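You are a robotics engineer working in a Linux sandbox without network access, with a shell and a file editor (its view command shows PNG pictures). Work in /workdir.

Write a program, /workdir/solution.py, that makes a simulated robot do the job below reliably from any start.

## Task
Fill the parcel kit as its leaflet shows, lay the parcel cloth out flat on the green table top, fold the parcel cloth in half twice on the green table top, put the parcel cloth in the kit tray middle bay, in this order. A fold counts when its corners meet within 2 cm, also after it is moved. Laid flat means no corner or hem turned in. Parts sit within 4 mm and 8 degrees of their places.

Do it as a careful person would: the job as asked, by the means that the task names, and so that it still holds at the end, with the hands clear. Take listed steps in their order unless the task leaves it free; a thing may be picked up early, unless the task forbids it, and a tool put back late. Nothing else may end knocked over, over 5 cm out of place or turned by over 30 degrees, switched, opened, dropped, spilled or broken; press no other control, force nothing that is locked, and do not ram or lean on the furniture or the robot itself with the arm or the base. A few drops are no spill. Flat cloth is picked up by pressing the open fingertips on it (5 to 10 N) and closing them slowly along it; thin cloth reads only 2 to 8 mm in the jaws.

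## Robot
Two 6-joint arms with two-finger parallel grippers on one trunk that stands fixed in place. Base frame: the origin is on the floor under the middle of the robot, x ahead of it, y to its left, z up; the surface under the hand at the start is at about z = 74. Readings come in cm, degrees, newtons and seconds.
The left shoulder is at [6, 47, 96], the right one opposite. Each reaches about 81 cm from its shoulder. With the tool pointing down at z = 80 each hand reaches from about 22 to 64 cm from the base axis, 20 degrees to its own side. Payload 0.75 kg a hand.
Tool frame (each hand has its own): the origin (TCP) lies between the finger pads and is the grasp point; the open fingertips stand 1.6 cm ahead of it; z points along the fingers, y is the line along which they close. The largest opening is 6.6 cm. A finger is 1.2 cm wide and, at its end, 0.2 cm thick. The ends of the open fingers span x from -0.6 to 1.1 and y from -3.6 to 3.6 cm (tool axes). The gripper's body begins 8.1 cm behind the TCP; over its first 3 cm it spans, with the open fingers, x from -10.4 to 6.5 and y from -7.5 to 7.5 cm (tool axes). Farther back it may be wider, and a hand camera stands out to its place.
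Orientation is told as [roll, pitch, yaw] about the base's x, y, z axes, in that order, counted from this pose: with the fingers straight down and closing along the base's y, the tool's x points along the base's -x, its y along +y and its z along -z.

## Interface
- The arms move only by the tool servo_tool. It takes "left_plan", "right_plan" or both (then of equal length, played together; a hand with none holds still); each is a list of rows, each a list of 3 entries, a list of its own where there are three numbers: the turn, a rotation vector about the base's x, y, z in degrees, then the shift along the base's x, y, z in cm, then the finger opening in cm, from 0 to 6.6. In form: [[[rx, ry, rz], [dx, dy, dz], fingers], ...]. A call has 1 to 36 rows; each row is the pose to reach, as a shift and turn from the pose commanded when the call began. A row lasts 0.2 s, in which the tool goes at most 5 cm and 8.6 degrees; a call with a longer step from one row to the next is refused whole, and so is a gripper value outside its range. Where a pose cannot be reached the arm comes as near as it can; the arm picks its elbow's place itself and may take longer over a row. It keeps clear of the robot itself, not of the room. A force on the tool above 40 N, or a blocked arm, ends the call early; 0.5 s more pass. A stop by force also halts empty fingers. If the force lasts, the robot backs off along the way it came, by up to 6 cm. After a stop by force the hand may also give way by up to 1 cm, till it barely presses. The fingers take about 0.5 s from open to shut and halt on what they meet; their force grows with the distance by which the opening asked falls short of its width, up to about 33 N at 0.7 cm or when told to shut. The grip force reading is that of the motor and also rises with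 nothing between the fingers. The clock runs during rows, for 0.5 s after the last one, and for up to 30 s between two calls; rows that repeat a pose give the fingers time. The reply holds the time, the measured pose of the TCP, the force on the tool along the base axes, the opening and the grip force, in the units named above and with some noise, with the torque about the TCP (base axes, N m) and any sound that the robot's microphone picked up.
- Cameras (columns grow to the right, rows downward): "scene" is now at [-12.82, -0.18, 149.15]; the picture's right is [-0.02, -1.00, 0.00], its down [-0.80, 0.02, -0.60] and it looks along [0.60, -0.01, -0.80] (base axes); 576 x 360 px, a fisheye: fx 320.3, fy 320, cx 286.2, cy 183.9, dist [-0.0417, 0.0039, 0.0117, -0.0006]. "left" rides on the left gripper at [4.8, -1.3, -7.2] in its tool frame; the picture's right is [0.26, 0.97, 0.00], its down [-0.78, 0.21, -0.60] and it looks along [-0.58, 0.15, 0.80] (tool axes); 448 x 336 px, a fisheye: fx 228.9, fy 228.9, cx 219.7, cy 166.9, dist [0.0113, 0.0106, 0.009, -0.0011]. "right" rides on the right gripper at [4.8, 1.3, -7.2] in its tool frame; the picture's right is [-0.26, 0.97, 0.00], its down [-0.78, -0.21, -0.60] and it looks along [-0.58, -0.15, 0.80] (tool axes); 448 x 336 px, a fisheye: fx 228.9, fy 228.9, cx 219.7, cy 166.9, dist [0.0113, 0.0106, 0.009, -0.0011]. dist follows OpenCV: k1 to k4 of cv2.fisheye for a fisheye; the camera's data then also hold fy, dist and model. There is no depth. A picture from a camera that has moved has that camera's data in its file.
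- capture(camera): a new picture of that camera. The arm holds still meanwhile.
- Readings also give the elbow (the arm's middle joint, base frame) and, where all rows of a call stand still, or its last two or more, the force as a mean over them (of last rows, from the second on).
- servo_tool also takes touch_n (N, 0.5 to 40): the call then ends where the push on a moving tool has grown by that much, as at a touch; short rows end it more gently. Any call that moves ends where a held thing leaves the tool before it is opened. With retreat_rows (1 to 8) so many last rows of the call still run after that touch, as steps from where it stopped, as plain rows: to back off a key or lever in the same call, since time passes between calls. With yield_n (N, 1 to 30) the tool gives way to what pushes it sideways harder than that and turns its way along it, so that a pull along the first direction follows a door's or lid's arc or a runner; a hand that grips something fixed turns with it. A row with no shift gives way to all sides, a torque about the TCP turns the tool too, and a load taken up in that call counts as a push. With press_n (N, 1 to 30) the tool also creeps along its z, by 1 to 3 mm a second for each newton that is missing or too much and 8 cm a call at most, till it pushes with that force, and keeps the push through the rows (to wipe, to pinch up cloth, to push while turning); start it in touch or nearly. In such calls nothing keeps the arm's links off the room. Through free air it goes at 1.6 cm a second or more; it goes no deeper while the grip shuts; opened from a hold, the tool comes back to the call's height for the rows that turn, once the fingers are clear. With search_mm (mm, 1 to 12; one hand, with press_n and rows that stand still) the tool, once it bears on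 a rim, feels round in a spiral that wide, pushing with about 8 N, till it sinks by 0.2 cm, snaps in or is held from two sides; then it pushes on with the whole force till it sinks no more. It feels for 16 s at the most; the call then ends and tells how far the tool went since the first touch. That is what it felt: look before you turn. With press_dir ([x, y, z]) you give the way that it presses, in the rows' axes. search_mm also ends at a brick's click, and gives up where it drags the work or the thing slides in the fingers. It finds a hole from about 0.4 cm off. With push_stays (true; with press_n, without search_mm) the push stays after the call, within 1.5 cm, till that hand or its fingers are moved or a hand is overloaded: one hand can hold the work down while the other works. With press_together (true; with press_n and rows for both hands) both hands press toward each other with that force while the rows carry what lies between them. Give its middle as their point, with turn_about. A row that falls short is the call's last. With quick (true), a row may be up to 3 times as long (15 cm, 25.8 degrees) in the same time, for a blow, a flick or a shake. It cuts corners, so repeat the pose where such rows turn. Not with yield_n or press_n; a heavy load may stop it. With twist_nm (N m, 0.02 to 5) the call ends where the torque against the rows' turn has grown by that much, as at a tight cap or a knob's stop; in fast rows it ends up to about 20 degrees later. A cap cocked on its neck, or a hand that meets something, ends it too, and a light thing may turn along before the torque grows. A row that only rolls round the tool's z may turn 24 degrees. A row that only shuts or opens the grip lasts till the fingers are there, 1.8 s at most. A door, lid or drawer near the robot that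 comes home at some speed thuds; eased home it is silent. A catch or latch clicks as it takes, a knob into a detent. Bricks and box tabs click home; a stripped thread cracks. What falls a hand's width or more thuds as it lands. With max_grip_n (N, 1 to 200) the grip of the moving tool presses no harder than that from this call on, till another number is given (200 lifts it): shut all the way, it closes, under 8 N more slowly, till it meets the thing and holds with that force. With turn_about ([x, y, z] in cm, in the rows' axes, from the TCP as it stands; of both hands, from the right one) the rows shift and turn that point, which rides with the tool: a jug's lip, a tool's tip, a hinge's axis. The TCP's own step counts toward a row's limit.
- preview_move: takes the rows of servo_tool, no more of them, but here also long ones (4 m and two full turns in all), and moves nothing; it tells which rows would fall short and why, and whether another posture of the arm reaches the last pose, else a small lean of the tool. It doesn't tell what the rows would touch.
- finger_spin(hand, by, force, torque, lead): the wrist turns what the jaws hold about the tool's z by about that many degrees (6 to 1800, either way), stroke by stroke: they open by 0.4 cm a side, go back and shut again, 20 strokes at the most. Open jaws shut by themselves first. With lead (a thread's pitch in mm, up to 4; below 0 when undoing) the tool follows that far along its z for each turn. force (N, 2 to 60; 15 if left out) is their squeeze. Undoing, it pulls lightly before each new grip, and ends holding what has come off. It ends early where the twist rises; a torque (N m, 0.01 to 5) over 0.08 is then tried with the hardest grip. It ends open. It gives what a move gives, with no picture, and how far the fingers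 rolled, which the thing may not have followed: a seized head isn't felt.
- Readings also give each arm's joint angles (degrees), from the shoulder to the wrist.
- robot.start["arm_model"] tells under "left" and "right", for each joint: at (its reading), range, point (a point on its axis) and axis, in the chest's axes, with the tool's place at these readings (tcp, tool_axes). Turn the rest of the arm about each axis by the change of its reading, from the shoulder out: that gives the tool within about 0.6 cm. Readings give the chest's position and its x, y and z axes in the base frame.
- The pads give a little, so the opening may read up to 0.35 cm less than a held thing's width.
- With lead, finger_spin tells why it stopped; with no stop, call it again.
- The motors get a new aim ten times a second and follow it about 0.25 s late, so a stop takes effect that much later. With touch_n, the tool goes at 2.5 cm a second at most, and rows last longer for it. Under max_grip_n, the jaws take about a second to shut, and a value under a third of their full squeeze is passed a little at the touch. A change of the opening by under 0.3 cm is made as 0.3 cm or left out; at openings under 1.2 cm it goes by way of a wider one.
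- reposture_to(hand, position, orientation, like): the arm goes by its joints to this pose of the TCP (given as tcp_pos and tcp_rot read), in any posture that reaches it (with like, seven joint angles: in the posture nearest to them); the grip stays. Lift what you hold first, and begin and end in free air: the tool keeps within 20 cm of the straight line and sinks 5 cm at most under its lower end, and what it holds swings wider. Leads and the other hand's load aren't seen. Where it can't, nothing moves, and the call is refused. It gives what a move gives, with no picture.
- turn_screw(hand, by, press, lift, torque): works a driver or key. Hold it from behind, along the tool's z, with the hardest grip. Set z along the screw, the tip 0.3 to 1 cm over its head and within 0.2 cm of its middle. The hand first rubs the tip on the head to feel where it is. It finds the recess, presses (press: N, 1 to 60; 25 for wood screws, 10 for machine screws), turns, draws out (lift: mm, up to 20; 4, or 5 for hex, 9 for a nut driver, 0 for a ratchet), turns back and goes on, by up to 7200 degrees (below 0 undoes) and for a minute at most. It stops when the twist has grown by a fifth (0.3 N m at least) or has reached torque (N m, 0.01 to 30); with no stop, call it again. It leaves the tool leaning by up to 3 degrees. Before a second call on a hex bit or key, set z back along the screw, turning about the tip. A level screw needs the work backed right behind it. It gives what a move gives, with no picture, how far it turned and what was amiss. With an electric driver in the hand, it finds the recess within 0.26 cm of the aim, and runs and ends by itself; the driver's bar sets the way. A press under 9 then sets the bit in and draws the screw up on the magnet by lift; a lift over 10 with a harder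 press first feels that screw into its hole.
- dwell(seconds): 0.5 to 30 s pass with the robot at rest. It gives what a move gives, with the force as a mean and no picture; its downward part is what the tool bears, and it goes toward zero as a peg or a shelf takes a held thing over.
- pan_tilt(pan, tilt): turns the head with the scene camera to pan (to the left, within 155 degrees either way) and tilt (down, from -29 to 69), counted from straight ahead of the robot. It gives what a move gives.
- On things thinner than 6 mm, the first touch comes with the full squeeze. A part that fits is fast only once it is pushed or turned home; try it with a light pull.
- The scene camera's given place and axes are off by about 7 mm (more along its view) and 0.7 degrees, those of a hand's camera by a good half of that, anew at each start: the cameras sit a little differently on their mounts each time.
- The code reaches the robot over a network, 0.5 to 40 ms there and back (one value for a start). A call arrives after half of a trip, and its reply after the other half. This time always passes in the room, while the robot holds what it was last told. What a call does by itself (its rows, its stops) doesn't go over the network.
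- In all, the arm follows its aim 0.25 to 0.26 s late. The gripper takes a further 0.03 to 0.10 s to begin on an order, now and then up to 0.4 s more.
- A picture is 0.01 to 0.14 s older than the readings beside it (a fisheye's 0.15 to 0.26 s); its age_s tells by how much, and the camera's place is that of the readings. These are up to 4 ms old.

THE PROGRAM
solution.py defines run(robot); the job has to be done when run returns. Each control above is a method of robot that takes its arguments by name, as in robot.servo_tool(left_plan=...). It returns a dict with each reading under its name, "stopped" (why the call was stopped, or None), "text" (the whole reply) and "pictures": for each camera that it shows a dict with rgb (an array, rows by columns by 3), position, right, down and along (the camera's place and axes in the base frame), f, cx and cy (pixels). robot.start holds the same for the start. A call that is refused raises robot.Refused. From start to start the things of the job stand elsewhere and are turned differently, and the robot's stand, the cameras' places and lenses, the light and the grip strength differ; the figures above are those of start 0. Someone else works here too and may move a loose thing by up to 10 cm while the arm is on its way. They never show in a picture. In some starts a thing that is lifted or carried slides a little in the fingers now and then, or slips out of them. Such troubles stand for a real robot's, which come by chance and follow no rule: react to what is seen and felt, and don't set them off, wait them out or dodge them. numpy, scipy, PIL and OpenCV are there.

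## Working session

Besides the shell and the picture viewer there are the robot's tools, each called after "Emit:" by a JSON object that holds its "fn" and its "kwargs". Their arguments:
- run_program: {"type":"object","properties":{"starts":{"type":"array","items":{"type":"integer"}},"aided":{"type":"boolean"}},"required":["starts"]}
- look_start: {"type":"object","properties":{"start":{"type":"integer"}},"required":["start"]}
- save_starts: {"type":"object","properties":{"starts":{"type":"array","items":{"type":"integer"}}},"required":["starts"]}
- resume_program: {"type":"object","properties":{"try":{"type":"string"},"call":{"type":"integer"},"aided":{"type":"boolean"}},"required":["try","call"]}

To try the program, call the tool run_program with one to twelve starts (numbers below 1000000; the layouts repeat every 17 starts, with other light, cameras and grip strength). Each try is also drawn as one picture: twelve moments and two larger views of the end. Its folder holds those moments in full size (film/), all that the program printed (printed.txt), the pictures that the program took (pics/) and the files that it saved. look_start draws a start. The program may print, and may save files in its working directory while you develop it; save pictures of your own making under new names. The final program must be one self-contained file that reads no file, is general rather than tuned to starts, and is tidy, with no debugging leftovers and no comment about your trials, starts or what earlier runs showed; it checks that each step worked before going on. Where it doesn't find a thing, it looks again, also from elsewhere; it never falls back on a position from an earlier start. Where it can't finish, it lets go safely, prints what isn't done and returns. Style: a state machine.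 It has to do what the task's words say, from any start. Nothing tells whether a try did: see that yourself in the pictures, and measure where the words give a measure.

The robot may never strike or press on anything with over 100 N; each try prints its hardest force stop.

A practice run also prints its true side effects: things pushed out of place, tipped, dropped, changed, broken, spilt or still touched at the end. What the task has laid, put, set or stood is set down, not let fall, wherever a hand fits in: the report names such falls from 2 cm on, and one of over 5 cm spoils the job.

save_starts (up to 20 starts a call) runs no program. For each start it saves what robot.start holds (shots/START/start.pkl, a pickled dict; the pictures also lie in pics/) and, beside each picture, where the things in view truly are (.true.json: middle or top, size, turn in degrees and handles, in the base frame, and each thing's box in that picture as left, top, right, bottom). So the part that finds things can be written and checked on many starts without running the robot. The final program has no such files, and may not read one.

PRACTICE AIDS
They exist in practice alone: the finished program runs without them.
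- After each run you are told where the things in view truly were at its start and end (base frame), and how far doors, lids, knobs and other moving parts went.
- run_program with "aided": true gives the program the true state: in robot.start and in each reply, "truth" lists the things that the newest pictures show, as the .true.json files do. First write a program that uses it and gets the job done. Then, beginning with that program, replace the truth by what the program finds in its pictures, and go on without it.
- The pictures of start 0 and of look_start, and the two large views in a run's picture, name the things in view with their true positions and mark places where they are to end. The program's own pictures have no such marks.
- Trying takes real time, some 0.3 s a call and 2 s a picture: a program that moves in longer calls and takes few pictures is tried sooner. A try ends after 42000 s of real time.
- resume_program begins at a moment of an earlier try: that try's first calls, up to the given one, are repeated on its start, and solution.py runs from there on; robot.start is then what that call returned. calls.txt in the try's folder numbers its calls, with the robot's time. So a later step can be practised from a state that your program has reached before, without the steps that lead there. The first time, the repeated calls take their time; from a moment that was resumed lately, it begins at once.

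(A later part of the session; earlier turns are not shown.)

```bash
cd /workdir && wc src/*.py && ls runs | tail -20
```

```text
   324   1794  13566 src/a_base.py
   561   3591  28132 src/b_vision.py
    58    299   2705 src/c_calib.py
   296   1684  14955 src/d_rig.py
   275   1838  15149 src/e_find.py
   142    936   7727 src/e_outline.py
   498   3155  26737 src/f_kit.py
   252   1630  12940 src/g_cloth.py
   472   3152  26388 src/h_cloth.py
   151    497   5202 src/z_job.py
  3029  18576 153501 total
010_start3
010_start4
010_start5
010_start6
010_start8
011_start0
012_start3
013_start0
014_start17
014_start18
014_start19
014_start20
014_start21
014_start22
014_start24
014_start25
014_start26
014_start28
014_start29
014_start31
```

```bash
cd /workdir && cat src/g_cloth.py
```

```text
# ---------------------------------------------------------------- handling cloth

LEANS = np.array([np.zeros(3)] + [angle * axis for angle in (12, 24, 36, 48) for axis in ring(12)])


def trailing(end, away, length, drag, slack=0.0):
    """Stops that lay hanging cloth down so that it trails from just short of end in the direction away.

    Its tail is dragged a little; the slack is piled up halfway along.
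    """
    shares, piled = np.array([[1.0, 1.0, 0.75, 0.5, 0.5, 0.25, 0.1], [1, 1, 1, 1, 0, 0, 0]])[..., None]
    length -= slack
    stops = (end + ((length + drag) * shares - 0.09 * length * np.sin(np.pi * shares)) * away
             + (length * shares + slack * piled + 0.7) * Z)
    stops[0] += 2.5 * Z
    return stops


def upright_yaw(T):
    return heading(swing(T[:3, 2], -Z) @ T[:3, 1]) - 90


class Grab:
    """A pinch: the open fingertips stand about a point, and the hand moves on by its draw while they shut.

    They close along a heading, give or take the slack. The cloth is then carried through the stops (places for
    the fingertips, with the hand's spins about the vertical) to the landing, a pinch that is undone.
    """

    def __init__(self, point, closing, opening, draw=np.zeros(3), slack=0):
        self.point, self.closing, self.opening, self.draw, self.slack = point, closing, opening, draw, slack
        self.stops, self.spins, self.landing = (), (), None

    @property
    def shut(self):
        return self.point + self.draw


def nip(corner, along, across, opening, angle, margins):
    """The pinch that gathers a corner and leaves the rest of the cloth lying; its edges run along and across.

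    The fingers close at this angle to the first edge, and start so far in from the corner.
    """
    a, b = opening / 2 * turn(2, angle)[:2, 0]
    draw = a * along + b * across
    return Grab(corner + margins[0] * along + margins[1] * across + draw, heading(a * along - b * across), opening, draw)


class Hands:
    """Pinches cloth with one hand or both, carries it and lays it down."""

    def __init__(self, rig, cloth):
        self.rig, self.cloth = rig, cloth

    @property
    def holding(self):
        return [arm for arm in self.rig.arms if arm.grip == 0 and not arm.load and arm.width > 0.07]

    # ------------------------------------------------------------ planning

    def stances(self, arm, point, yaw):
        """Poses and costs for holding the fingertips at a point."""
        R = np.array([rot(lean) for lean in LEANS]) @ tool(yaw)
        poses = pose(point - R @ PAD, R)
        return poses, (norm(LEANS) / 30) ** 2 + self.rig.effort(arm, poses, poses, 1.5, [self.cloth])

    def footings(self, arm, grab, yaw):
        """For each yaw about this one: that yaw, and poses and costs for the shut fingers, with both tips down."""
        pitches = np.arange(-48, 49, 4)
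        for off in range(-grab.slack, grab.slack + 1, 15):
            R = tool(yaw + off, pitches)
            poses = pose(grab.point - R @ PAD, R)
            poses[:, 2, 3] += grab.point[2] - lowest_tip(poses)
            efforts = self.rig.effort(arm, poses, shifted(poses, 5 * Z), grab.opening, [self.cloth])
            if grab.draw.any():
                poses = shifted(poses, grab.draw)
                efforts = np.maximum(efforts, self.rig.effort(arm, poses, poses, 1.5, [self.cloth]))
            yield yaw + off, poses, (pitches / 28) ** 2 + (off / 25) ** 2 + efforts

    def pinches(self, arm, grab):
        return [entry for flip in (-90, 90) for entry in self.footings(arm, grab, grab.closing + flip)
                if np.isfinite(entry[2]).any()]

    def landings(self, arm, grab, yaw):
        """Poses and costs for undoing this pinch, for a hand that comes with about this yaw."""
        _, poses, costs = zip(*self.footings(arm, grab, yaw + wrap(grab.closing + 90 - yaw, 180)))
        return np.concatenate(poses), np.concatenate(costs)

    def ease(self, arm, grab):
        return min((costs.min() for _, _, costs in self.pinches(arm, grab)), default=np.inf)

    def courses(self, arm, grab):
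        """For each yaw at which the hand can pinch: the poses and costs at the pinch, each stop and the landing."""
        for yaw, poses, costs in self.pinches(arm, grab):
            last = [self.landings(arm, grab.landing, yaw + grab.spins[-1])] if grab.landing else []
            course = [(poses, costs)]
            for stop, spin in zip(grab.stops, grab.spins):
                if all(np.isfinite(costs).any() for _, costs in course + last):
                    course.append(self.stances(arm, stop, yaw + spin))
            if all(np.isfinite(costs).any() for _, costs in course + last):
                yield course + last

    def together(self, choices, before):
        """The cheapest cost and poses, one of each hand's choices, that keep the hands apart."""
        ranked = []
        for arm, (poses, costs) in choices.items():
            if before:
                jumps = np.abs(arm.ik(poses)[0] - arm.ik(before[arm])[0]).max(1)
                costs = np.where(jumps < 150, costs + norm(poses[:, :3, 2] - before[arm][:3, 2]), np.inf)
            best = np.argsort(costs)[:min(28, np.isfinite(costs).sum())]
            centres, radii = arm.balls(poses[best], 2.5)
            ranked.append([(costs[k], poses[k], (own, radii)) for k, own in zip(best, centres)])
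        for entries in sorted(itertools.product(*ranked), key=lambda entries: sum(e[0] for e in entries)):
            if len(entries) == 1 or apart(entries[0][2], entries[1][2]) > 2.0:
                return sum(e[0] for e in entries), {arm: e[1] for arm, e in zip(choices, entries)}
        return np.inf, None

    def plan(self, grabs):
        """The cost, and the hands' poses at the pinch, each stop and the landing."""
        def least(courses):
            return sum(costs.min() * (0.2 if k else 1) for course in courses for k, (_, costs) in enumerate(course))

        best = (np.inf, None)
        options = itertools.product(*(list(self.courses(arm, grab)) for arm, grab in grabs.items()))
        for courses in sorted(options, key=least)[:25]:
            total, plan = 0, []
            for choices in zip(*courses):
                if max(total, least(courses)) < best[0]:
                    cost, poses = self.together(dict(zip(grabs, choices)), plan and plan[-1])
                    total += cost * (0.2 if plan else 1)
                    plan.append(poses)
            if len(plan) == len(courses[0]) and total < best[0]:
                best = (total, plan)
        return best

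    def onward(self, stops, landings=None):
        """The poses that take the hands on through these stops, and to their landings; None if there are none."""
        yaws = {arm: upright_yaw(arm.tcp) for arm in stops}
        steps = [{arm: self.stances(arm, point, yaws[arm]) for arm, point in zip(stops, points)}
                 for points in zip(*stops.values())]
        if landings:
            steps.append({arm: self.landings(arm, grab, yaws[arm]) for arm, grab in landings.items()})
        plan = [{arm: arm.tcp for arm in stops}]
        for choices in steps:
            plan.append(self.together(choices, plan[-1])[1])
            if not plan[-1]:
                return None
        return plan[1:]

    # ------------------------------------------------------------ moving

    def hover(self, grabs, poses):
        for arm, grab in grabs.items():
            arm.grip = grab.opening
        above = {arm: shifted(T, 5 * Z - grabs[arm].draw) for arm, T in poses.items()}
        goals = {arm: arm.park for arm in self.rig.arms if norm(pos(arm.tcp) - pos(arm.park)) > 3} | above
        crowded = len(above) == 2 and apart(*(arm.balls(T, OPEN) for arm, T in above.items())) < 7
        if crowded:
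            middle = np.mean([pos(T) for T in above.values()], 0)
            goals = {arm: shifted(T, 1.5 * unit(pos(T) - middle) + 5 * unit(arm.shoulder - pos(T)) + 3 * Z)
                     for arm, T in above.items()}
        self.rig.go_all(goals)
        if crowded:
            self.rig.glide({arm: [T] for arm, T in above.items()})

    def press(self, poses, force):
        """Presses the fingertips down at these poses; gives the poses at which they bear."""
        def push(poses):
            self.rig.must({arm: np.array([arm.pressing(arm.ik(T)[0], share * force) for share in (0, 0.4, 0.8, 1)])
                           for arm, T in poses.items()}, free=False)

        self.rig.glide({arm: [shifted(T, 0.3 * Z)] for arm, T in poses.items()}, 0.6, free=False)
        push(poses)
        gaps = {arm: arm.tcp[2, 3] - T[2, 3] for arm, T in poses.items()}
        others = {arm: shifted(poses[arm], (gap - 0.1 * (gap > 0)) * Z) for arm, gap in gaps.items() if abs(gap - 0.05) > 0.25}
        if others:
            push(others)
        log('pressed', [(pos(a.tcp) - pos(T), a.force, a.tcp[2, 1] * 57, a.tcp[2, 0] * 57) for a, T in poses.items()])  # DBG
        return poses | others

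    def stroke(self, poses, moves, openings, force):
        """Presses the fingertips down and draws them along, while they slowly go to these openings."""
        poses = self.press(poses, force)
        rows = int(max(abs(openings[arm] - arm.width) for arm in poses) / 0.35) + 1
        shares = np.linspace(0, 1, rows + 1)[1:, None]
        paths = {arm: np.array([arm.pressing(q, force) for q in arm.ik(shifted(T, shares * moves[arm]))[0]])
                 for arm, T in poses.items()}
        self.rig.must(paths, free=False, openings=openings, max_grip_n=200)
        log('stroked', [(pos(a.tcp) - pos(T) - moves[a], a.force, a.width) for a, T in poses.items()])  # DBG

    def lift(self, arms, height):
        """Raises the fingertips to this height, whether or not the pleats stay in them."""
        for _ in range(2):
            paths = {arm: self.rig.way(arm, [shifted(arm.tcp, (TABLE + height - lowest_tip(arm.tcp)) * Z)], 0.9)
                     for arm in arms}
            if not self.rig.follow(paths, free=False):
                break
        log('lifted', [a.width for a in arms])  # DBG

    def take(self, grabs, poses, least=0.12, force=9):
        """Pinches until each hand holds cloth of at least this thickness."""
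        for attempt in range(4):
            starts = {arm: shifted(T, -grabs[arm].draw) for arm, T in poses.items()}
            self.rig.glide({arm: [shifted(T, Z)] for arm, T in starts.items()})
            self.stroke(starts, {arm: grabs[arm].draw for arm in poses}, dict.fromkeys(poses, 0), force + attempt)
            self.lift(poses, 2.0)
            poses = {arm: T for arm, T in poses.items() if arm.width < (least if attempt < 2 else 0.07)}
            if not poses:
                return
            for arm in poses:
                grabs[arm].opening = min(OPEN, grabs[arm].opening + 0.5)
            if any(grabs[arm].draw.any() for arm in poses):
                self.undo(grabs, poses)
            else:
                self.rig.fingers({arm: grabs[arm].opening for arm in poses})
        raise Retry("a pinch caught no cloth")

    def carry(self, plan, step=2.0):
        if not plan:
            raise Retry("the hands cannot carry the cloth that way")
        self.rig.glide({arm: [poses[arm] for poses in plan] for arm in plan[0]}, step, free=False)
        if len(self.holding) < len(plan[0]):
            raise Retry("the cloth has left the fingers")

    def stretch(self, poses):
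        """Draws the hands apart along y until the cloth holds them back; tells how far apart they are then."""
        left, right = self.rig.arms
        for _ in range(22):
            poses = {left: shifted(poses[left], 0.8 * Y), right: shifted(poses[right], -0.8 * Y)}
            self.carry([poses], 1.0)
            span = norm(apply(left.tcp, PAD) - apply(right.tcp, PAD))
            if (poses[left] - poses[right] - left.tcp + right.tcp)[1, 3] > 0.6 or span > 41:
                break
        return span

    def undo(self, grabs, poses):
        """Opens the fingers while they press, which smooths their pleats out again."""
        self.stroke(poses, {arm: -grabs[arm].draw for arm in poses}, {arm: grabs[arm].opening for arm in poses},
                    dbg.V.get('undo', 6))
        self.rig.glide({arm: [shifted(arm.tcp, 1.5 * Z)] for arm in poses}, 0.8, free=False)

    def lay(self, grabs, plan):
        """Carries the cloth along the plan, undoes the pinches at its end, and draws the hands back."""
        self.carry(plan and plan[:-1] + [{arm: shifted(T, up * Z) for arm, T in plan[-1].items()} for up in (2.4, 0.9)], 1.7)
        dbg.shots(self, 'landing')  # DBG
        self.undo(grabs, plan[-1])
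        self.rig.glide({arm: [shifted(arm.tcp, 7 * Z)] for arm in grabs})

    def release(self, arms):
        self.rig.fingers({arm: 4.0 for arm in arms}, step=1.5)
        self.rig.glide({arm: [shifted(arm.tcp, 2 * Z), shifted(arm.tcp, 9 * Z)] for arm in arms}, 1.8)
```

```bash
cd /workdir && cat src/h_cloth.py
```

```text
# ---------------------------------------------------------------- laying out, folding and stowing the cloth

class Cloth:
    """Spreads the cloth by its corners, folds it twice, and lays it in the tray."""

    SIZES = ((LONG, SHORT), (SHORT, LONG / 2), (LONG / 2, SHORT / 2))
    DUTIES = ("the cloth is not laid flat", "its first fold is not made", "its second fold is not made",
              "it is not in the middle bay")

    def __init__(self, rig, finder):
        self.rig, self.finder = rig, finder
        self.hands = Hands(rig, finder.cloth)
        self.outline = self.expected = None
        self.lengthwise = self.tail = self.stack = None
        self.rounds = self.folds = self.misses = self.stage = 0

    @property
    def board(self):
        """Where the leaflet begins, behind the place for the cloth."""
        return apply(self.finder.leaflet.T, [[0, -LEAFLET.WIDTH / 2, 0], [0, 8, 0]])[:, 0].min()

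    @property
    def wall(self):
        """Where the tray begins, to the right of the place for the cloth."""
        return apply(self.finder.tray.T, TRAY.pieces()[0])[:, 1].max()

    # ------------------------------------------------------------ looking

    def picture(self, arm=None):
        view = self.rig.picture(arm)
        for thing in (self.finder.leaflet, self.finder.tray):
            for piece in thing.shape.pieces():
                view.hide(apply(thing.T, piece), 2)
        dbg.view(self, view)  # DBG
        return view

    def seen(self, *views):
        return Outline(views, self.finder.front)

    def look(self):
        """Looks at the cloth from both sides, and again wherever its border was hidden."""
        rig, finder = self.rig, self.finder
        points, self.expected = self.expected, None
        for arm in rig.arms:
            arm.grip = OPEN
        if points is None:
            rig.park(*rig.arms)
            finder.overview()
            points = self.seen(self.picture()).rim[::10]
        middle, views = points.mean(0), []
        wanted = {arm: points[np.sign(arm.shoulder[1]) * (points - middle)[:, 1] > -3] for arm in rig.arms}
        for distance in (36, 30, 38):
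            goals = {arm: rig.viewpoint(arm, on_table((own.min(0) + own.max(0)) / 2), distance,
                                        pitches=(-15, -30, -45, 0), points=on_table(own)) for arm, own in wanted.items()}
            goals = {arm: T for arm, T in goals.items() if T is not None}
            crowded = len(goals) == 2 and apart(*(arm.balls(T, OPEN) for arm, T in goals.items())) < 4
            for group in [{arm: T} for arm, T in goals.items()] if crowded else [goals]:
                rig.go_all(({rig.other(arm): rig.other(arm).park for arm in group} if crowded else {}) | group)
                views += [self.picture(arm) for arm in group]
            scene = self.picture()
            self.outline = self.seen(scene, *views)
            hidden = self.outline.rim[~self.outline.sure]
            if len(hidden) < 12:
                break
            hidden = hidden[norm(hidden - hidden[len(hidden) // 2]) < 15]
            wanted = {min(rig.arms, key=lambda arm: norm(arm.shoulder[:2] - hidden.mean(0))): hidden}
        finder.cloth.shape, finder.cloth.T = Heap(self.outline.chart, self.outline.mask), np.eye(4)
        dbg.outline(self, [scene] + views)  # DBG

    def approach(self, grabs, poses):
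        """Brings the hands over their pinches, makes sure that the cloth still lies as it did, and gives what they see."""
        self.hands.hover(grabs, poses)
        now = self.seen(*map(self.picture, grabs))
        inner = cv2.erode(np.uint8(self.outline.mask), np.ones((7, 7))) > 0
        gone = (inner & (now.seen > 0) & (now.values < 0.2)).sum() * Outline.STEP ** 2
        log('gone', gone)  # DBG
        if gone > 15:
            raise Retry("the cloth has been moved")
        return now

    def left_behind(self, corner, along, across):
        """Whether a layer still lies at a corner that has been lifted."""
        view = self.picture()
        points = corner + mesh(np.linspace(0.5, 3.3, 8), np.linspace(0.5, 6, 12)) @ (along, across)
        share = (sample(view.covered(), view.pixel(points)) * view.sees(points)).mean()
        log('behind', share, view.sees(points).mean()); dbg.shots(self, 'peek'); share = dbg.behind(corner, self.folds, share)  # DBG
        return share > 0.15

    def inspect(self):
        """Tells the step that the cloth is ready for."""
        self.look()
        margins = ((1.2, 2.4), (2.2, 3.5), (2.8, 3.5))[self.folds]
        fault = self.outline.fault(self.SIZES[self.folds], *margins, self.folds == 0)
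        if fault and self.folds and dbg.V.get('go on'): log('FAULT', fault); fault = None  # DBG
        if fault:
            print(f"the cloth is not {'folded well' if self.folds else 'flat'} yet: {fault}")
            self.folds = self.misses = 0
        self.stage = 0 if fault else self.folds + 1
        return "spread" if fault else "fold" if self.folds < 2 else "stow"

    # ------------------------------------------------------------ spreading

    def pairs(self):
        """Pairs of corners, the most promising first."""
        found = []
        for a, b in itertools.combinations(self.outline.corners()[:7], 2):
            line = b.point - a.point
            value = (0.12 + a.score) * (0.12 + b.score)
            if max(abs(wrap(a.inward - heading(line))), abs(wrap(b.inward - heading(-line)))) < 25:
                value *= 0.35
            elif self.outline.hem(a.point, b.point) > 0.85 and norm(line) > 22:
                value *= 5 if norm(line) > 36 else 2.5
            if self.lengthwise is not None and abs(wrap(heading(line) - self.lengthwise, 180)) < 20:
                value *= 3
            if self.tail is not None:
                value *= 1.25 ** sum((c.point - self.outline.middle) @ self.tail > 4 for c in (a, b))
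            if norm(line) > 17:
                found.append((value, a, b))
        return sorted(found, key=lambda entry: -entry[0])

    @staticmethod
    def corner_grab(corner):
        return Grab(corner.point + 2.3 * turn(2, corner.inward)[:, 0], corner.inward + 90, 4.2,
                    slack=30 if corner.score > 0.2 else 45)

    def lift_plan(self, corners):
        """The grabs that bring two corners up side by side, and to which side the cloth will trail from them."""
        left, right = self.rig.arms
        grabs = {arm: self.corner_grab(corner) for arm, corner in corners.items()}
        line, middle = grabs[left].point - grabs[right].point, (grabs[left].point + grabs[right].point) / 2
        body = sum(c.score * turn(2, c.inward)[:, 0] for c in corners.values()) + 0.02 * (self.outline.middle - middle)
        sense, swivel = np.sign(np.cross(body, line)[2]), wrap(90 - heading(line))
        shares = np.array([0, 0.33, 0.66, 1])
        centres = middle + shares[:, None] * (on_table((36, 6)) - middle) + (7 + 25 * shares[:, None]) * Z
        for arm, side in ((left, 1), (right, -1)):
            spin = np.clip(wrap(90 - 90 * sense - 45 * side * sense - corners[arm].inward - swivel), -50, 50)
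            grabs[arm].stops = [*(centres + side * 0.46 * turn(2, shares * swivel) @ line),
                                on_table((35 - 12 * sense, 9 + 18 * side), 1)]
            grabs[arm].spins = np.r_[shares, 1] * (swivel + spin)
        return grabs, sense

    def choose(self):
        """The best pair of corners that the hands can take: grabs, plan and side; None if there is none."""
        left, right = self.rig.arms
        pairs, ease, options = self.pairs(), {}, []
        for value, a, b in pairs:
            for corners in ({left: a, right: b}, {left: b, right: a}):
                for key in corners.items():
                    if key not in ease:
                        ease[key] = self.hands.ease(key[0], self.corner_grab(key[1]))
                if unit(corners[left].point - corners[right].point)[1] > -0.45 and value > 0.18 * pairs[0][0]:
                    options.append((sum(ease[key] for key in corners.items()) / 4 - np.log(value), corners))
        for cost, corners in sorted(options, key=lambda entry: entry[0])[:4]:
            if np.isfinite(cost):
                grabs, sense = self.lift_plan(corners)
                effort, plan = self.hands.plan(grabs)
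                log('pair', cost, effort, sense, [(a.name, c.point[:2], c.inward, c.score) for a, c in corners.items()])  # DBG
                if plan:
                    return grabs, plan, sense
        return None

    def hang(self, tips):
        """How far the cloth hangs down from the hand on whose side it is shorter."""
        view, lengths = self.picture(), []
        for tip, other in (tips, tips[::-1]):
            drops = np.arange(45, 15, -0.5)
            points = tip + np.arange(0, 5)[:, None, None] * unit(other - tip) - drops[:, None] * Z
            covered = (sample(view.covered(), view.pixel(points)) * view.sees(points)).mean(0) > 0.3
            lengths.append(drops[covered.argmax()] if covered.any() else SHORT - 2.3)
        log('hang', lengths)  # DBG
        return np.clip(min(lengths), 22, LONG - 1)

    def spread(self):
        """Lifts two corners, stretches the cloth between them and lays it down trailing."""
        hands = self.hands
        self.rounds += 1
        choice = self.choose()
        if not choice or self.rounds % 6 == 0:
            return "fetch"
        grabs, plan, sense = choice
        self.approach(grabs, plan[0])
        hands.take(grabs, plan[0])
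        self.finder.cloth.T = None
        hands.carry(plan[1:-1], 2.5)
        self.lay_out(hands.stretch(plan[-2]), sense)
        return "inspect"

    def lay_out(self, span, sense):
        """Lays down the cloth that hangs between the hands, trailing from them along x with this sense."""
        rig, hands, front = self.rig, self.hands, self.finder.front
        sides = dict(zip(rig.arms, (Y, -Y)))
        long_side = 32.5 < span < 40
        length = SHORT - 3 if span < 40 else 23.0
        if span <= 32.5:
            hands.carry(hands.onward({arm: [on_table((35, 4), 44) + span / 2 * side] for arm, side in sides.items()}), 2.5)
            length = self.hang([apply(arm.tcp, PAD) for arm in rig.arms])
        depth = min(length + 3, SHORT)
        near = np.clip(self.board - SHORT - 4.4, front + 1.3, max(22, front + 1.3)) + (SHORT - depth) / 2
        drag = 3.0 if sense > 0 else np.clip(near - 18.8, 1, 3)
        for back, aside in itertools.product((0, 1.5, 3.5), (0, -2.5, 3)):
            middle = on_table((near + depth / 2, max(9.3 if span > 32.5 else 6, self.wall + 8 + span / 2) + aside))
            end = middle - sense * (depth / 2 - 3 - back) * X
            way = trailing(end, sense * X, length, drag, length + 3 - depth)
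            draws = {arm: 1.5 * (sense * X - side) for arm, side in sides.items()}
            landings = {arm: Grab(end + span / 2 * side - draws[arm], upright_yaw(arm.tcp) + 90, 4.6, draws[arm], 30)
                        for arm, side in sides.items()}
            plan = hands.onward({arm: way + span / 2 * side for arm, side in sides.items()}, landings)
            if plan:
                break
        log('lay', span, sense, near, length, back, aside, plan and list(plan[-1].values()))  # DBG
        hands.lay(landings, plan)
        self.tail = sense * X
        self.lengthwise = 90 if long_side else 0 if length > 35 and span > 22 else None
        self.expect(middle, X * depth, Y * max(span + 6, 34))

    def expect(self, middle, one, other):
        """Notes a rectangle as the place where the cloth should now be."""
        shares = mesh(*[np.linspace(-0.54, 0.54, 7)] * 2)
        points = (middle + shares[np.abs(shares).max(1) > 0.5] @ (one, other))[:, :2]
        self.expected = np.maximum(points, (self.finder.front + 0.8, -np.inf))

    def fetch(self):
        """Brings the cloth within reach of both hands, or shakes it up, by taking it with one."""
        rig, hands, options = self.rig, self.hands, []
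        middle, shake = self.outline.middle, self.rounds % 6 == 0
        for corner, arm in itertools.product(self.outline.corners()[:7], rig.arms):
            grab = self.corner_grab(corner)
            lead = unit(on_table((36, 3)) - middle)
            end = on_table((36, 3), 1) + 9 * lead
            grab.stops = [grab.point + 6 * Z, *([on_table((33, 3 - 8 * arm.sign), 44)] * shake), end + 6 * Z, end]
            grab.spins = np.zeros(len(grab.stops))
            options.append((hands.ease(arm, grab) / 3 - 3 * unit(corner.point - middle) @ lead - corner.score, arm, grab))
        for _, arm, grab in sorted(options, key=lambda entry: entry[0])[:6]:
            plan = hands.plan({arm: grab})[1]
            if plan:
                log('fetch', arm.name, grab.point, grab.stops[-1])  # DBG
                self.approach({arm: grab}, plan[0])
                hands.take({arm: grab}, plan[0])
                self.finder.cloth.T = self.lengthwise = self.tail = None
                hands.carry(plan[1:], 2.5)
                hands.release([arm])
                return "inspect"
        raise Retry("no hand reaches the cloth")

    def put_down(self):
        """After a mishap: lowers what the hands still hold onto the middle of the table, and frees them."""
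        rig, hands = self.rig, self.hands
        arms, self.expected = hands.holding, None
        for arm in rig.arms:
            if arm not in arms:
                rig.fingers({arm: max(arm.width, 3.0)})
                rig.rise(arm)
        if len(arms) == 1:
            rig.park(rig.other(arms[0]))
        tips = np.array([apply(arm.tcp, PAD) for arm in arms])
        if arms and (tips[:, 2].max() > TABLE + 4 or tips[:, 1].max() < self.wall):
            middle, height = tips.mean(0), tips[:, 2].max() - TABLE
            offsets = (tips - middle) * (1, 1, 0)
            offsets *= 15 / max(15, norm(offsets[0]))
            lifts = [on_table(middle, 36), on_table((38, 2), 36)] * int(middle[1] < self.wall + 5)
            for x, y in ((29, 6), (33, 9), (27, 0), (36, 3)):
                way = np.array((lifts or [on_table((42, y), min(height, 36))])
                               + [on_table((x + 7, y), min(height, 36) / 2 + 1), on_table((x, y), 1)])
                plan = hands.onward({arm: way + offset for arm, offset in zip(arms, offsets)})
                if plan:
                    hands.carry(plan)
                    break
            self.lengthwise = self.tail = None
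        if arms:
            hands.release(arms)

    # ------------------------------------------------------------ folding

    def ends(self, corners, angles):
        """The pinches at the two corners of an end; the first corner and angle are the left hand's."""
        opening, margin = ((4.6, 0.8), (5.5 + 0.5 * min(self.misses, 2), 1.1))[self.folds]
        across = unit(corners[0] - corners[1])
        return {arm: nip(corner, np.cross(across, Z), inward, opening, angle, (margin, margin + 0.8 * (1 - angle / 45)))
                for arm, corner, inward, angle in zip(self.rig.arms, corners, (-across, across), angles)}

    def tail_ways(self, tail, angles):
        """For each hand, stops that let the cloth's tail down, drag its corners to tail, and lay half of it out."""
        length, ways = self.SIZES[self.folds][0], {}
        touch = max(-4.5, self.finder.front + 0.9 - tail[0, 0])
        for corner, (arm, grab) in zip(tail, self.ends(tail, angles).items()):
            hang = length - (grab.shut - corner) @ X
            stops = [(touch, hang + 5), (touch, hang + 0.7), (0.22 * hang + 5.8, 0.78 * hang),
                     (length / 2 + 1.5, hang - length / 2 + 0.5)]
            ways[arm] = on_table((corner[0], grab.shut[1])) + np.array(stops) @ (X, Z)
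        return ways

    def fold_grabs(self, corners, angles, tail):
        """The grabs that lift these corners, swivel them side by side, lay the tail down and land on it."""
        grabs, landings, ways = self.ends(corners, angles), self.ends(tail, angles), self.tail_ways(tail, angles)
        across = unit(corners[0] - corners[1])
        peek = corners.mean(0) + 4 * np.cross(across, Z) + 7 * Z
        shares, swivel = np.array([0, 0.33, 0.66, 1]), wrap(90 - heading(across))
        for arm, grab in grabs.items():
            top = np.r_[28, tail[:, 1].mean(), ways[arm][0, 2]]
            lifts = peek + shares[:, None] * (top - peek) + turn(2, shares * swivel) @ (grab.shut - corners.mean(0))
            grab.stops, grab.spins = np.vstack([lifts, ways[arm]]), swivel * np.r_[shares, 1, 1, 1, 1]
            grab.landing = landings[arm]
        return grabs

    def fold_ways(self):
        """Ways to fold, each with what speaks against it: the corners to lift, their pinches' angles, the tail's place."""
        quad, width = self.outline.quad(), self.SIZES[self.folds][1]
        sides = np.roll(quad, -1, 0) - quad
        for k in range(4):
            tip = self.outline.tip(quad[k], unit(sides[k]), -unit(sides[k - 1]), 5, 1.8)
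            quad[k] = quad[k] if tip is None else tip
        x = max((np.clip(self.board - 24, 24.3, 25), 27.5)[self.folds], self.finder.front + 3.7)
        angles, places = (((45, 22, 0), (5, 8, 2)), ((25, 12, 0), (-1.5, 1, -4)))[self.folds]
        angles = dbg.V.get('angles', (angles, angles))[self.folds]  # DBG
        for k in range(int(norm(sides[0]) > norm(sides[1])), 4, 2):
            corners = quad[[k, k - 3]]
            able = [[(rank, angle) for rank, angle in enumerate(angles)
                     if self.hands.pinches(arm, self.ends(corners, (angle, angle))[arm])] for arm in self.rig.arms]
            for choice in itertools.product(*able, enumerate(places)) if unit(sides[k])[1] < 0.55 else ():
                ranks, (left, right, y) = zip(*choice)
                yield np.dot(ranks, (2, 2, 1.5)), corners, (left, right), on_table([(x, y + width / 2), (x, y - width / 2)])

    def tail_corners(self, guesses, reach):
        """The corners of the tail as the head sees them near these guesses; None unless both lie flat."""
        now, corners = self.seen(self.picture()), []
        for guess, side in zip(guesses, (Y, -Y)):
            rim = on_table(now.rim[norm(now.rim - guess[:2]) < reach])
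            point = rim[(rim @ (side - X)).argmax()] if len(rim) else guess
            tip = now.tip(point, X, -side, 5.5, 1.2)
            log('tail', point[:2], tip)  # DBG
            if tip is not None and norm(tip - point) < 1.0:
                corners.append(tip)
        dbg.status('tail')  # DBG
        return np.array(corners) if len(corners) == 2 else None

    def lay_tail(self, tail, angles):
        """Lays the tail of the hanging cloth down until it lies well; gives its corners."""
        hands, width = self.hands, self.SIZES[self.folds][1]
        for attempt in range(4):
            place = tail + 0.7 * attempt * X
            plan = hands.onward(self.tail_ways(place, angles))
            hands.carry(plan and plan[:1])
            self.rig.call("dwell", seconds=0.8)
            hands.carry(plan[1:], 1.6)
            corners = self.tail_corners(place, 7)
            if corners is not None and abs(norm(corners[0] - corners[1]) - width) < 1.5 + 0.5 * attempt:
                return corners
        raise Retry("the tail of the cloth does not lie down flat")

    def fold(self):
        """Lifts one end by its corners, lays the other end down first, and brings the corners onto its corners."""
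        rig, hands, best = self.rig, self.hands, (np.inf,)
        for drawback, *way in sorted(self.fold_ways(), key=lambda way: way[0]):
            if best[0] > drawback + 7:
                grabs = self.fold_grabs(*way)
                cost, plan = hands.plan(grabs)
                log('fold way', way[0][:, :2].round(1).tolist(), way[1], way[2].mean(0)[:2], cost)  # DBG
                best = min(best, (cost + drawback, plan, grabs, *way), key=lambda entry: entry[0])
        if len(best) == 1:
            print("the hands do not reach an end of the cloth")
            self.folds = 0
            return "spread"
        _, plan, grabs, corners, angles, tail = best
        log('fold plan', angles, [list(p.values()) for p in (plan[0], plan[-1])])  # DBG
        across = unit(corners[0] - corners[1])
        along, inwards = np.cross(across, Z), (-across, across)
        now, poses = self.approach(grabs, plan[0]), dict(plan[0])
        for k, arm in enumerate(rig.arms):
            tip = now.tip(corners[k], along, inwards[k], 4, 1.2)
            log('hover tip', corners[k][:2], tip)  # DBG
            if tip is not None:
                poses[arm], corners[k] = shifted(poses[arm], tip - corners[k]), tip
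        dbg.status('before fold')  # DBG
        hands.take(grabs, poses, (0.12, 0.27)[self.folds], 9 + self.folds + min(self.misses, 2))
        dbg.shots(self, 'taken')  # DBG
        hands.carry(plan[1:2])
        k = (corners @ self.stack).argmax() if self.folds else 0
        if self.folds and self.left_behind(corners[k], along, inwards[k]):
            return self.put_back(grabs, poses)
        self.finder.cloth.T = None
        hands.carry(plan[2:5], 2.2)
        self.close(grabs, self.lay_tail(tail, angles), angles)
        self.stack = (Y, -Y)[k] * self.folds - X
        self.folds, self.misses = self.folds + 1, 0
        return "inspect"

    def close(self, grabs, corners, angles):
        """Rolls the upper half over, and lets its corners go on these corners of the tail."""
        hands, (length, width) = self.hands, self.SIZES[self.folds]
        shares = np.array([[0.72], [0.48]])
        ends = {arm: grab.shut + Z for arm, grab in self.ends(corners, angles).items()}
        hands.carry(hands.onward({arm: end + (apply(arm.tcp, PAD) - end) * (shares - 0.1 * np.sin(np.pi * shares) * X)
                                  for arm, end in ends.items()}), 1.6)
        again = self.tail_corners(corners, 3)
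        corners = corners if again is None else again
        landings = self.ends(corners, angles)
        plan = hands.onward({arm: [grab.shut + 1.5 * X + 4 * Z] for arm, grab in landings.items()}, landings)
        log('close', corners[:, :2].round(2).tolist(), plan and list(plan[-1].values()))  # DBG
        for arm, landing in landings.items():
            landing.opening = grabs[arm].opening
        hands.lay(landings, plan)
        dbg.shots(self, 'folded')  # DBG
        self.expect(corners.mean(0) + length / 4 * X, length / 2 * X, width * Y)

    def put_back(self, grabs, poses):
        """Undoes pinches that have left a layer behind."""
        print("a layer of the cloth was left behind")
        self.hands.lay(grabs, [poses])
        self.expected, self.misses = self.outline.rim[::10], self.misses + 1
        return "inspect"

    # ------------------------------------------------------------ stowing

    def stow(self):
        """Takes the packet next to its four corners, which keeps them together, and trails it into the middle bay."""
        rig, hands, finder, arm = self.rig, self.hands, self.finder, self.rig.right
        quad = self.outline.quad()
        finder.follow(finder.tray, rig.picture())
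        k = (quad @ self.stack).argmax()
        corner, middle = quad[k], quad.mean(0)
        across, along = unit(np.array(sorted((quad[k - 1] - corner, quad[k - 3] - corner), key=norm)))
        pinches = ((0, (1.4, 4.5)), (45, (1.3, 1.3)), (90, (2.6, 1.4)))
        pinches = dbg.V.get('stow', pinches)  # DBG
        options = []
        for number, sense in itertools.product(range(len(pinches)), (1, -1)):
            grab = nip(corner, along, across, OPEN, *pinches[(self.misses + number) % len(pinches)])
            swivel = wrap(heading(sense * finder.tray.T[:, 0]) - heading(along))
            R, away = turn(2, swivel), unit(middle - grab.shut)
            hang = ((quad - grab.shut) @ away).max()
            place = apply(finder.tray.T, (TRAY.FLOOR + 0.2) * Z) + R @ (grab.point - middle)
            grab.landing = Grab(place, grab.closing + swivel, OPEN, R @ grab.draw)
            way = trailing(grab.landing.shut, R @ away, hang, -1.5)
            up = grab.shut + 0.4 * hang * away
            high = [on_table(point, hang + 14) for point in (up, (up + way[0]) / 2, way[0])]
            grab.stops = np.array([grab.shut + 5 * away + 9 * Z, on_table(up, hang + 5), *high, *way])
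            grab.spins = swivel * np.r_[0, 0, 0.2, 0.6, np.ones(len(way) + 1)]
            cost, plan = hands.plan({arm: grab})
            log('stow way', number, sense, cost)  # DBG
            options.append((cost + 6 * number + abs(swivel) / 180, plan, {arm: grab}))
        _, plan, grabs = min(options, key=lambda entry: entry[0])
        if not plan:
            raise Retry("the right hand cannot take the packet to the tray")
        log('stow', corner, grabs[arm].point, grabs[arm].closing, [plan[0][arm], plan[-1][arm]])  # DBG
        self.approach(grabs, plan[0])
        hands.take(grabs, plan[0], 0.3, 11)
        dbg.shots(self, 'taken')  # DBG
        hands.carry(plan[1:2])
        if self.left_behind(corner, along, across):
            return self.put_back(grabs, plan[0])
        finder.cloth.T = None
        hands.carry(plan[2:7])
        dbg.shots(self, 'hanging')  # DBG
        hands.lay({arm: grabs[arm].landing}, plan[7:])
        return "check"

    def check(self):
        """Looks whether the packet lies in the middle bay, inside its walls."""
        rig, tray = self.rig, self.finder.tray
        floor = apply(tray.T, mesh(np.linspace(-7, 7, 15), np.linspace(-5, 5, 11), [TRAY.FLOOR + 1]))
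        walls = apply(tray.T, TRAY.lines[np.abs(TRAY.lines[:, 1]) < 10, :3])
        goal = rig.viewpoint(rig.right, pos(tray.T), 28, pitches=(-30, -15, -45, 0), points=walls)
        if goal is not None:
            rig.go(rig.right, goal)
        view = rig.picture(rig.right)
        filled, covered = ((sample(view.share("cloth", "white", "tinted"), view.pixel(points)) > 0.5)[view.sees(points)]
                           for points in (floor, walls))
        log('check', filled.sum(), len(filled), covered.sum(), len(covered)); dbg.view(self, view, 'check'); dbg.status('stowed')  # DBG
        if filled.sum() < 0.4 * len(filled) + 1:
            raise Retry("the packet is not in the middle bay")
        self.stage = len(self.DUTIES)
        return "finish"
```

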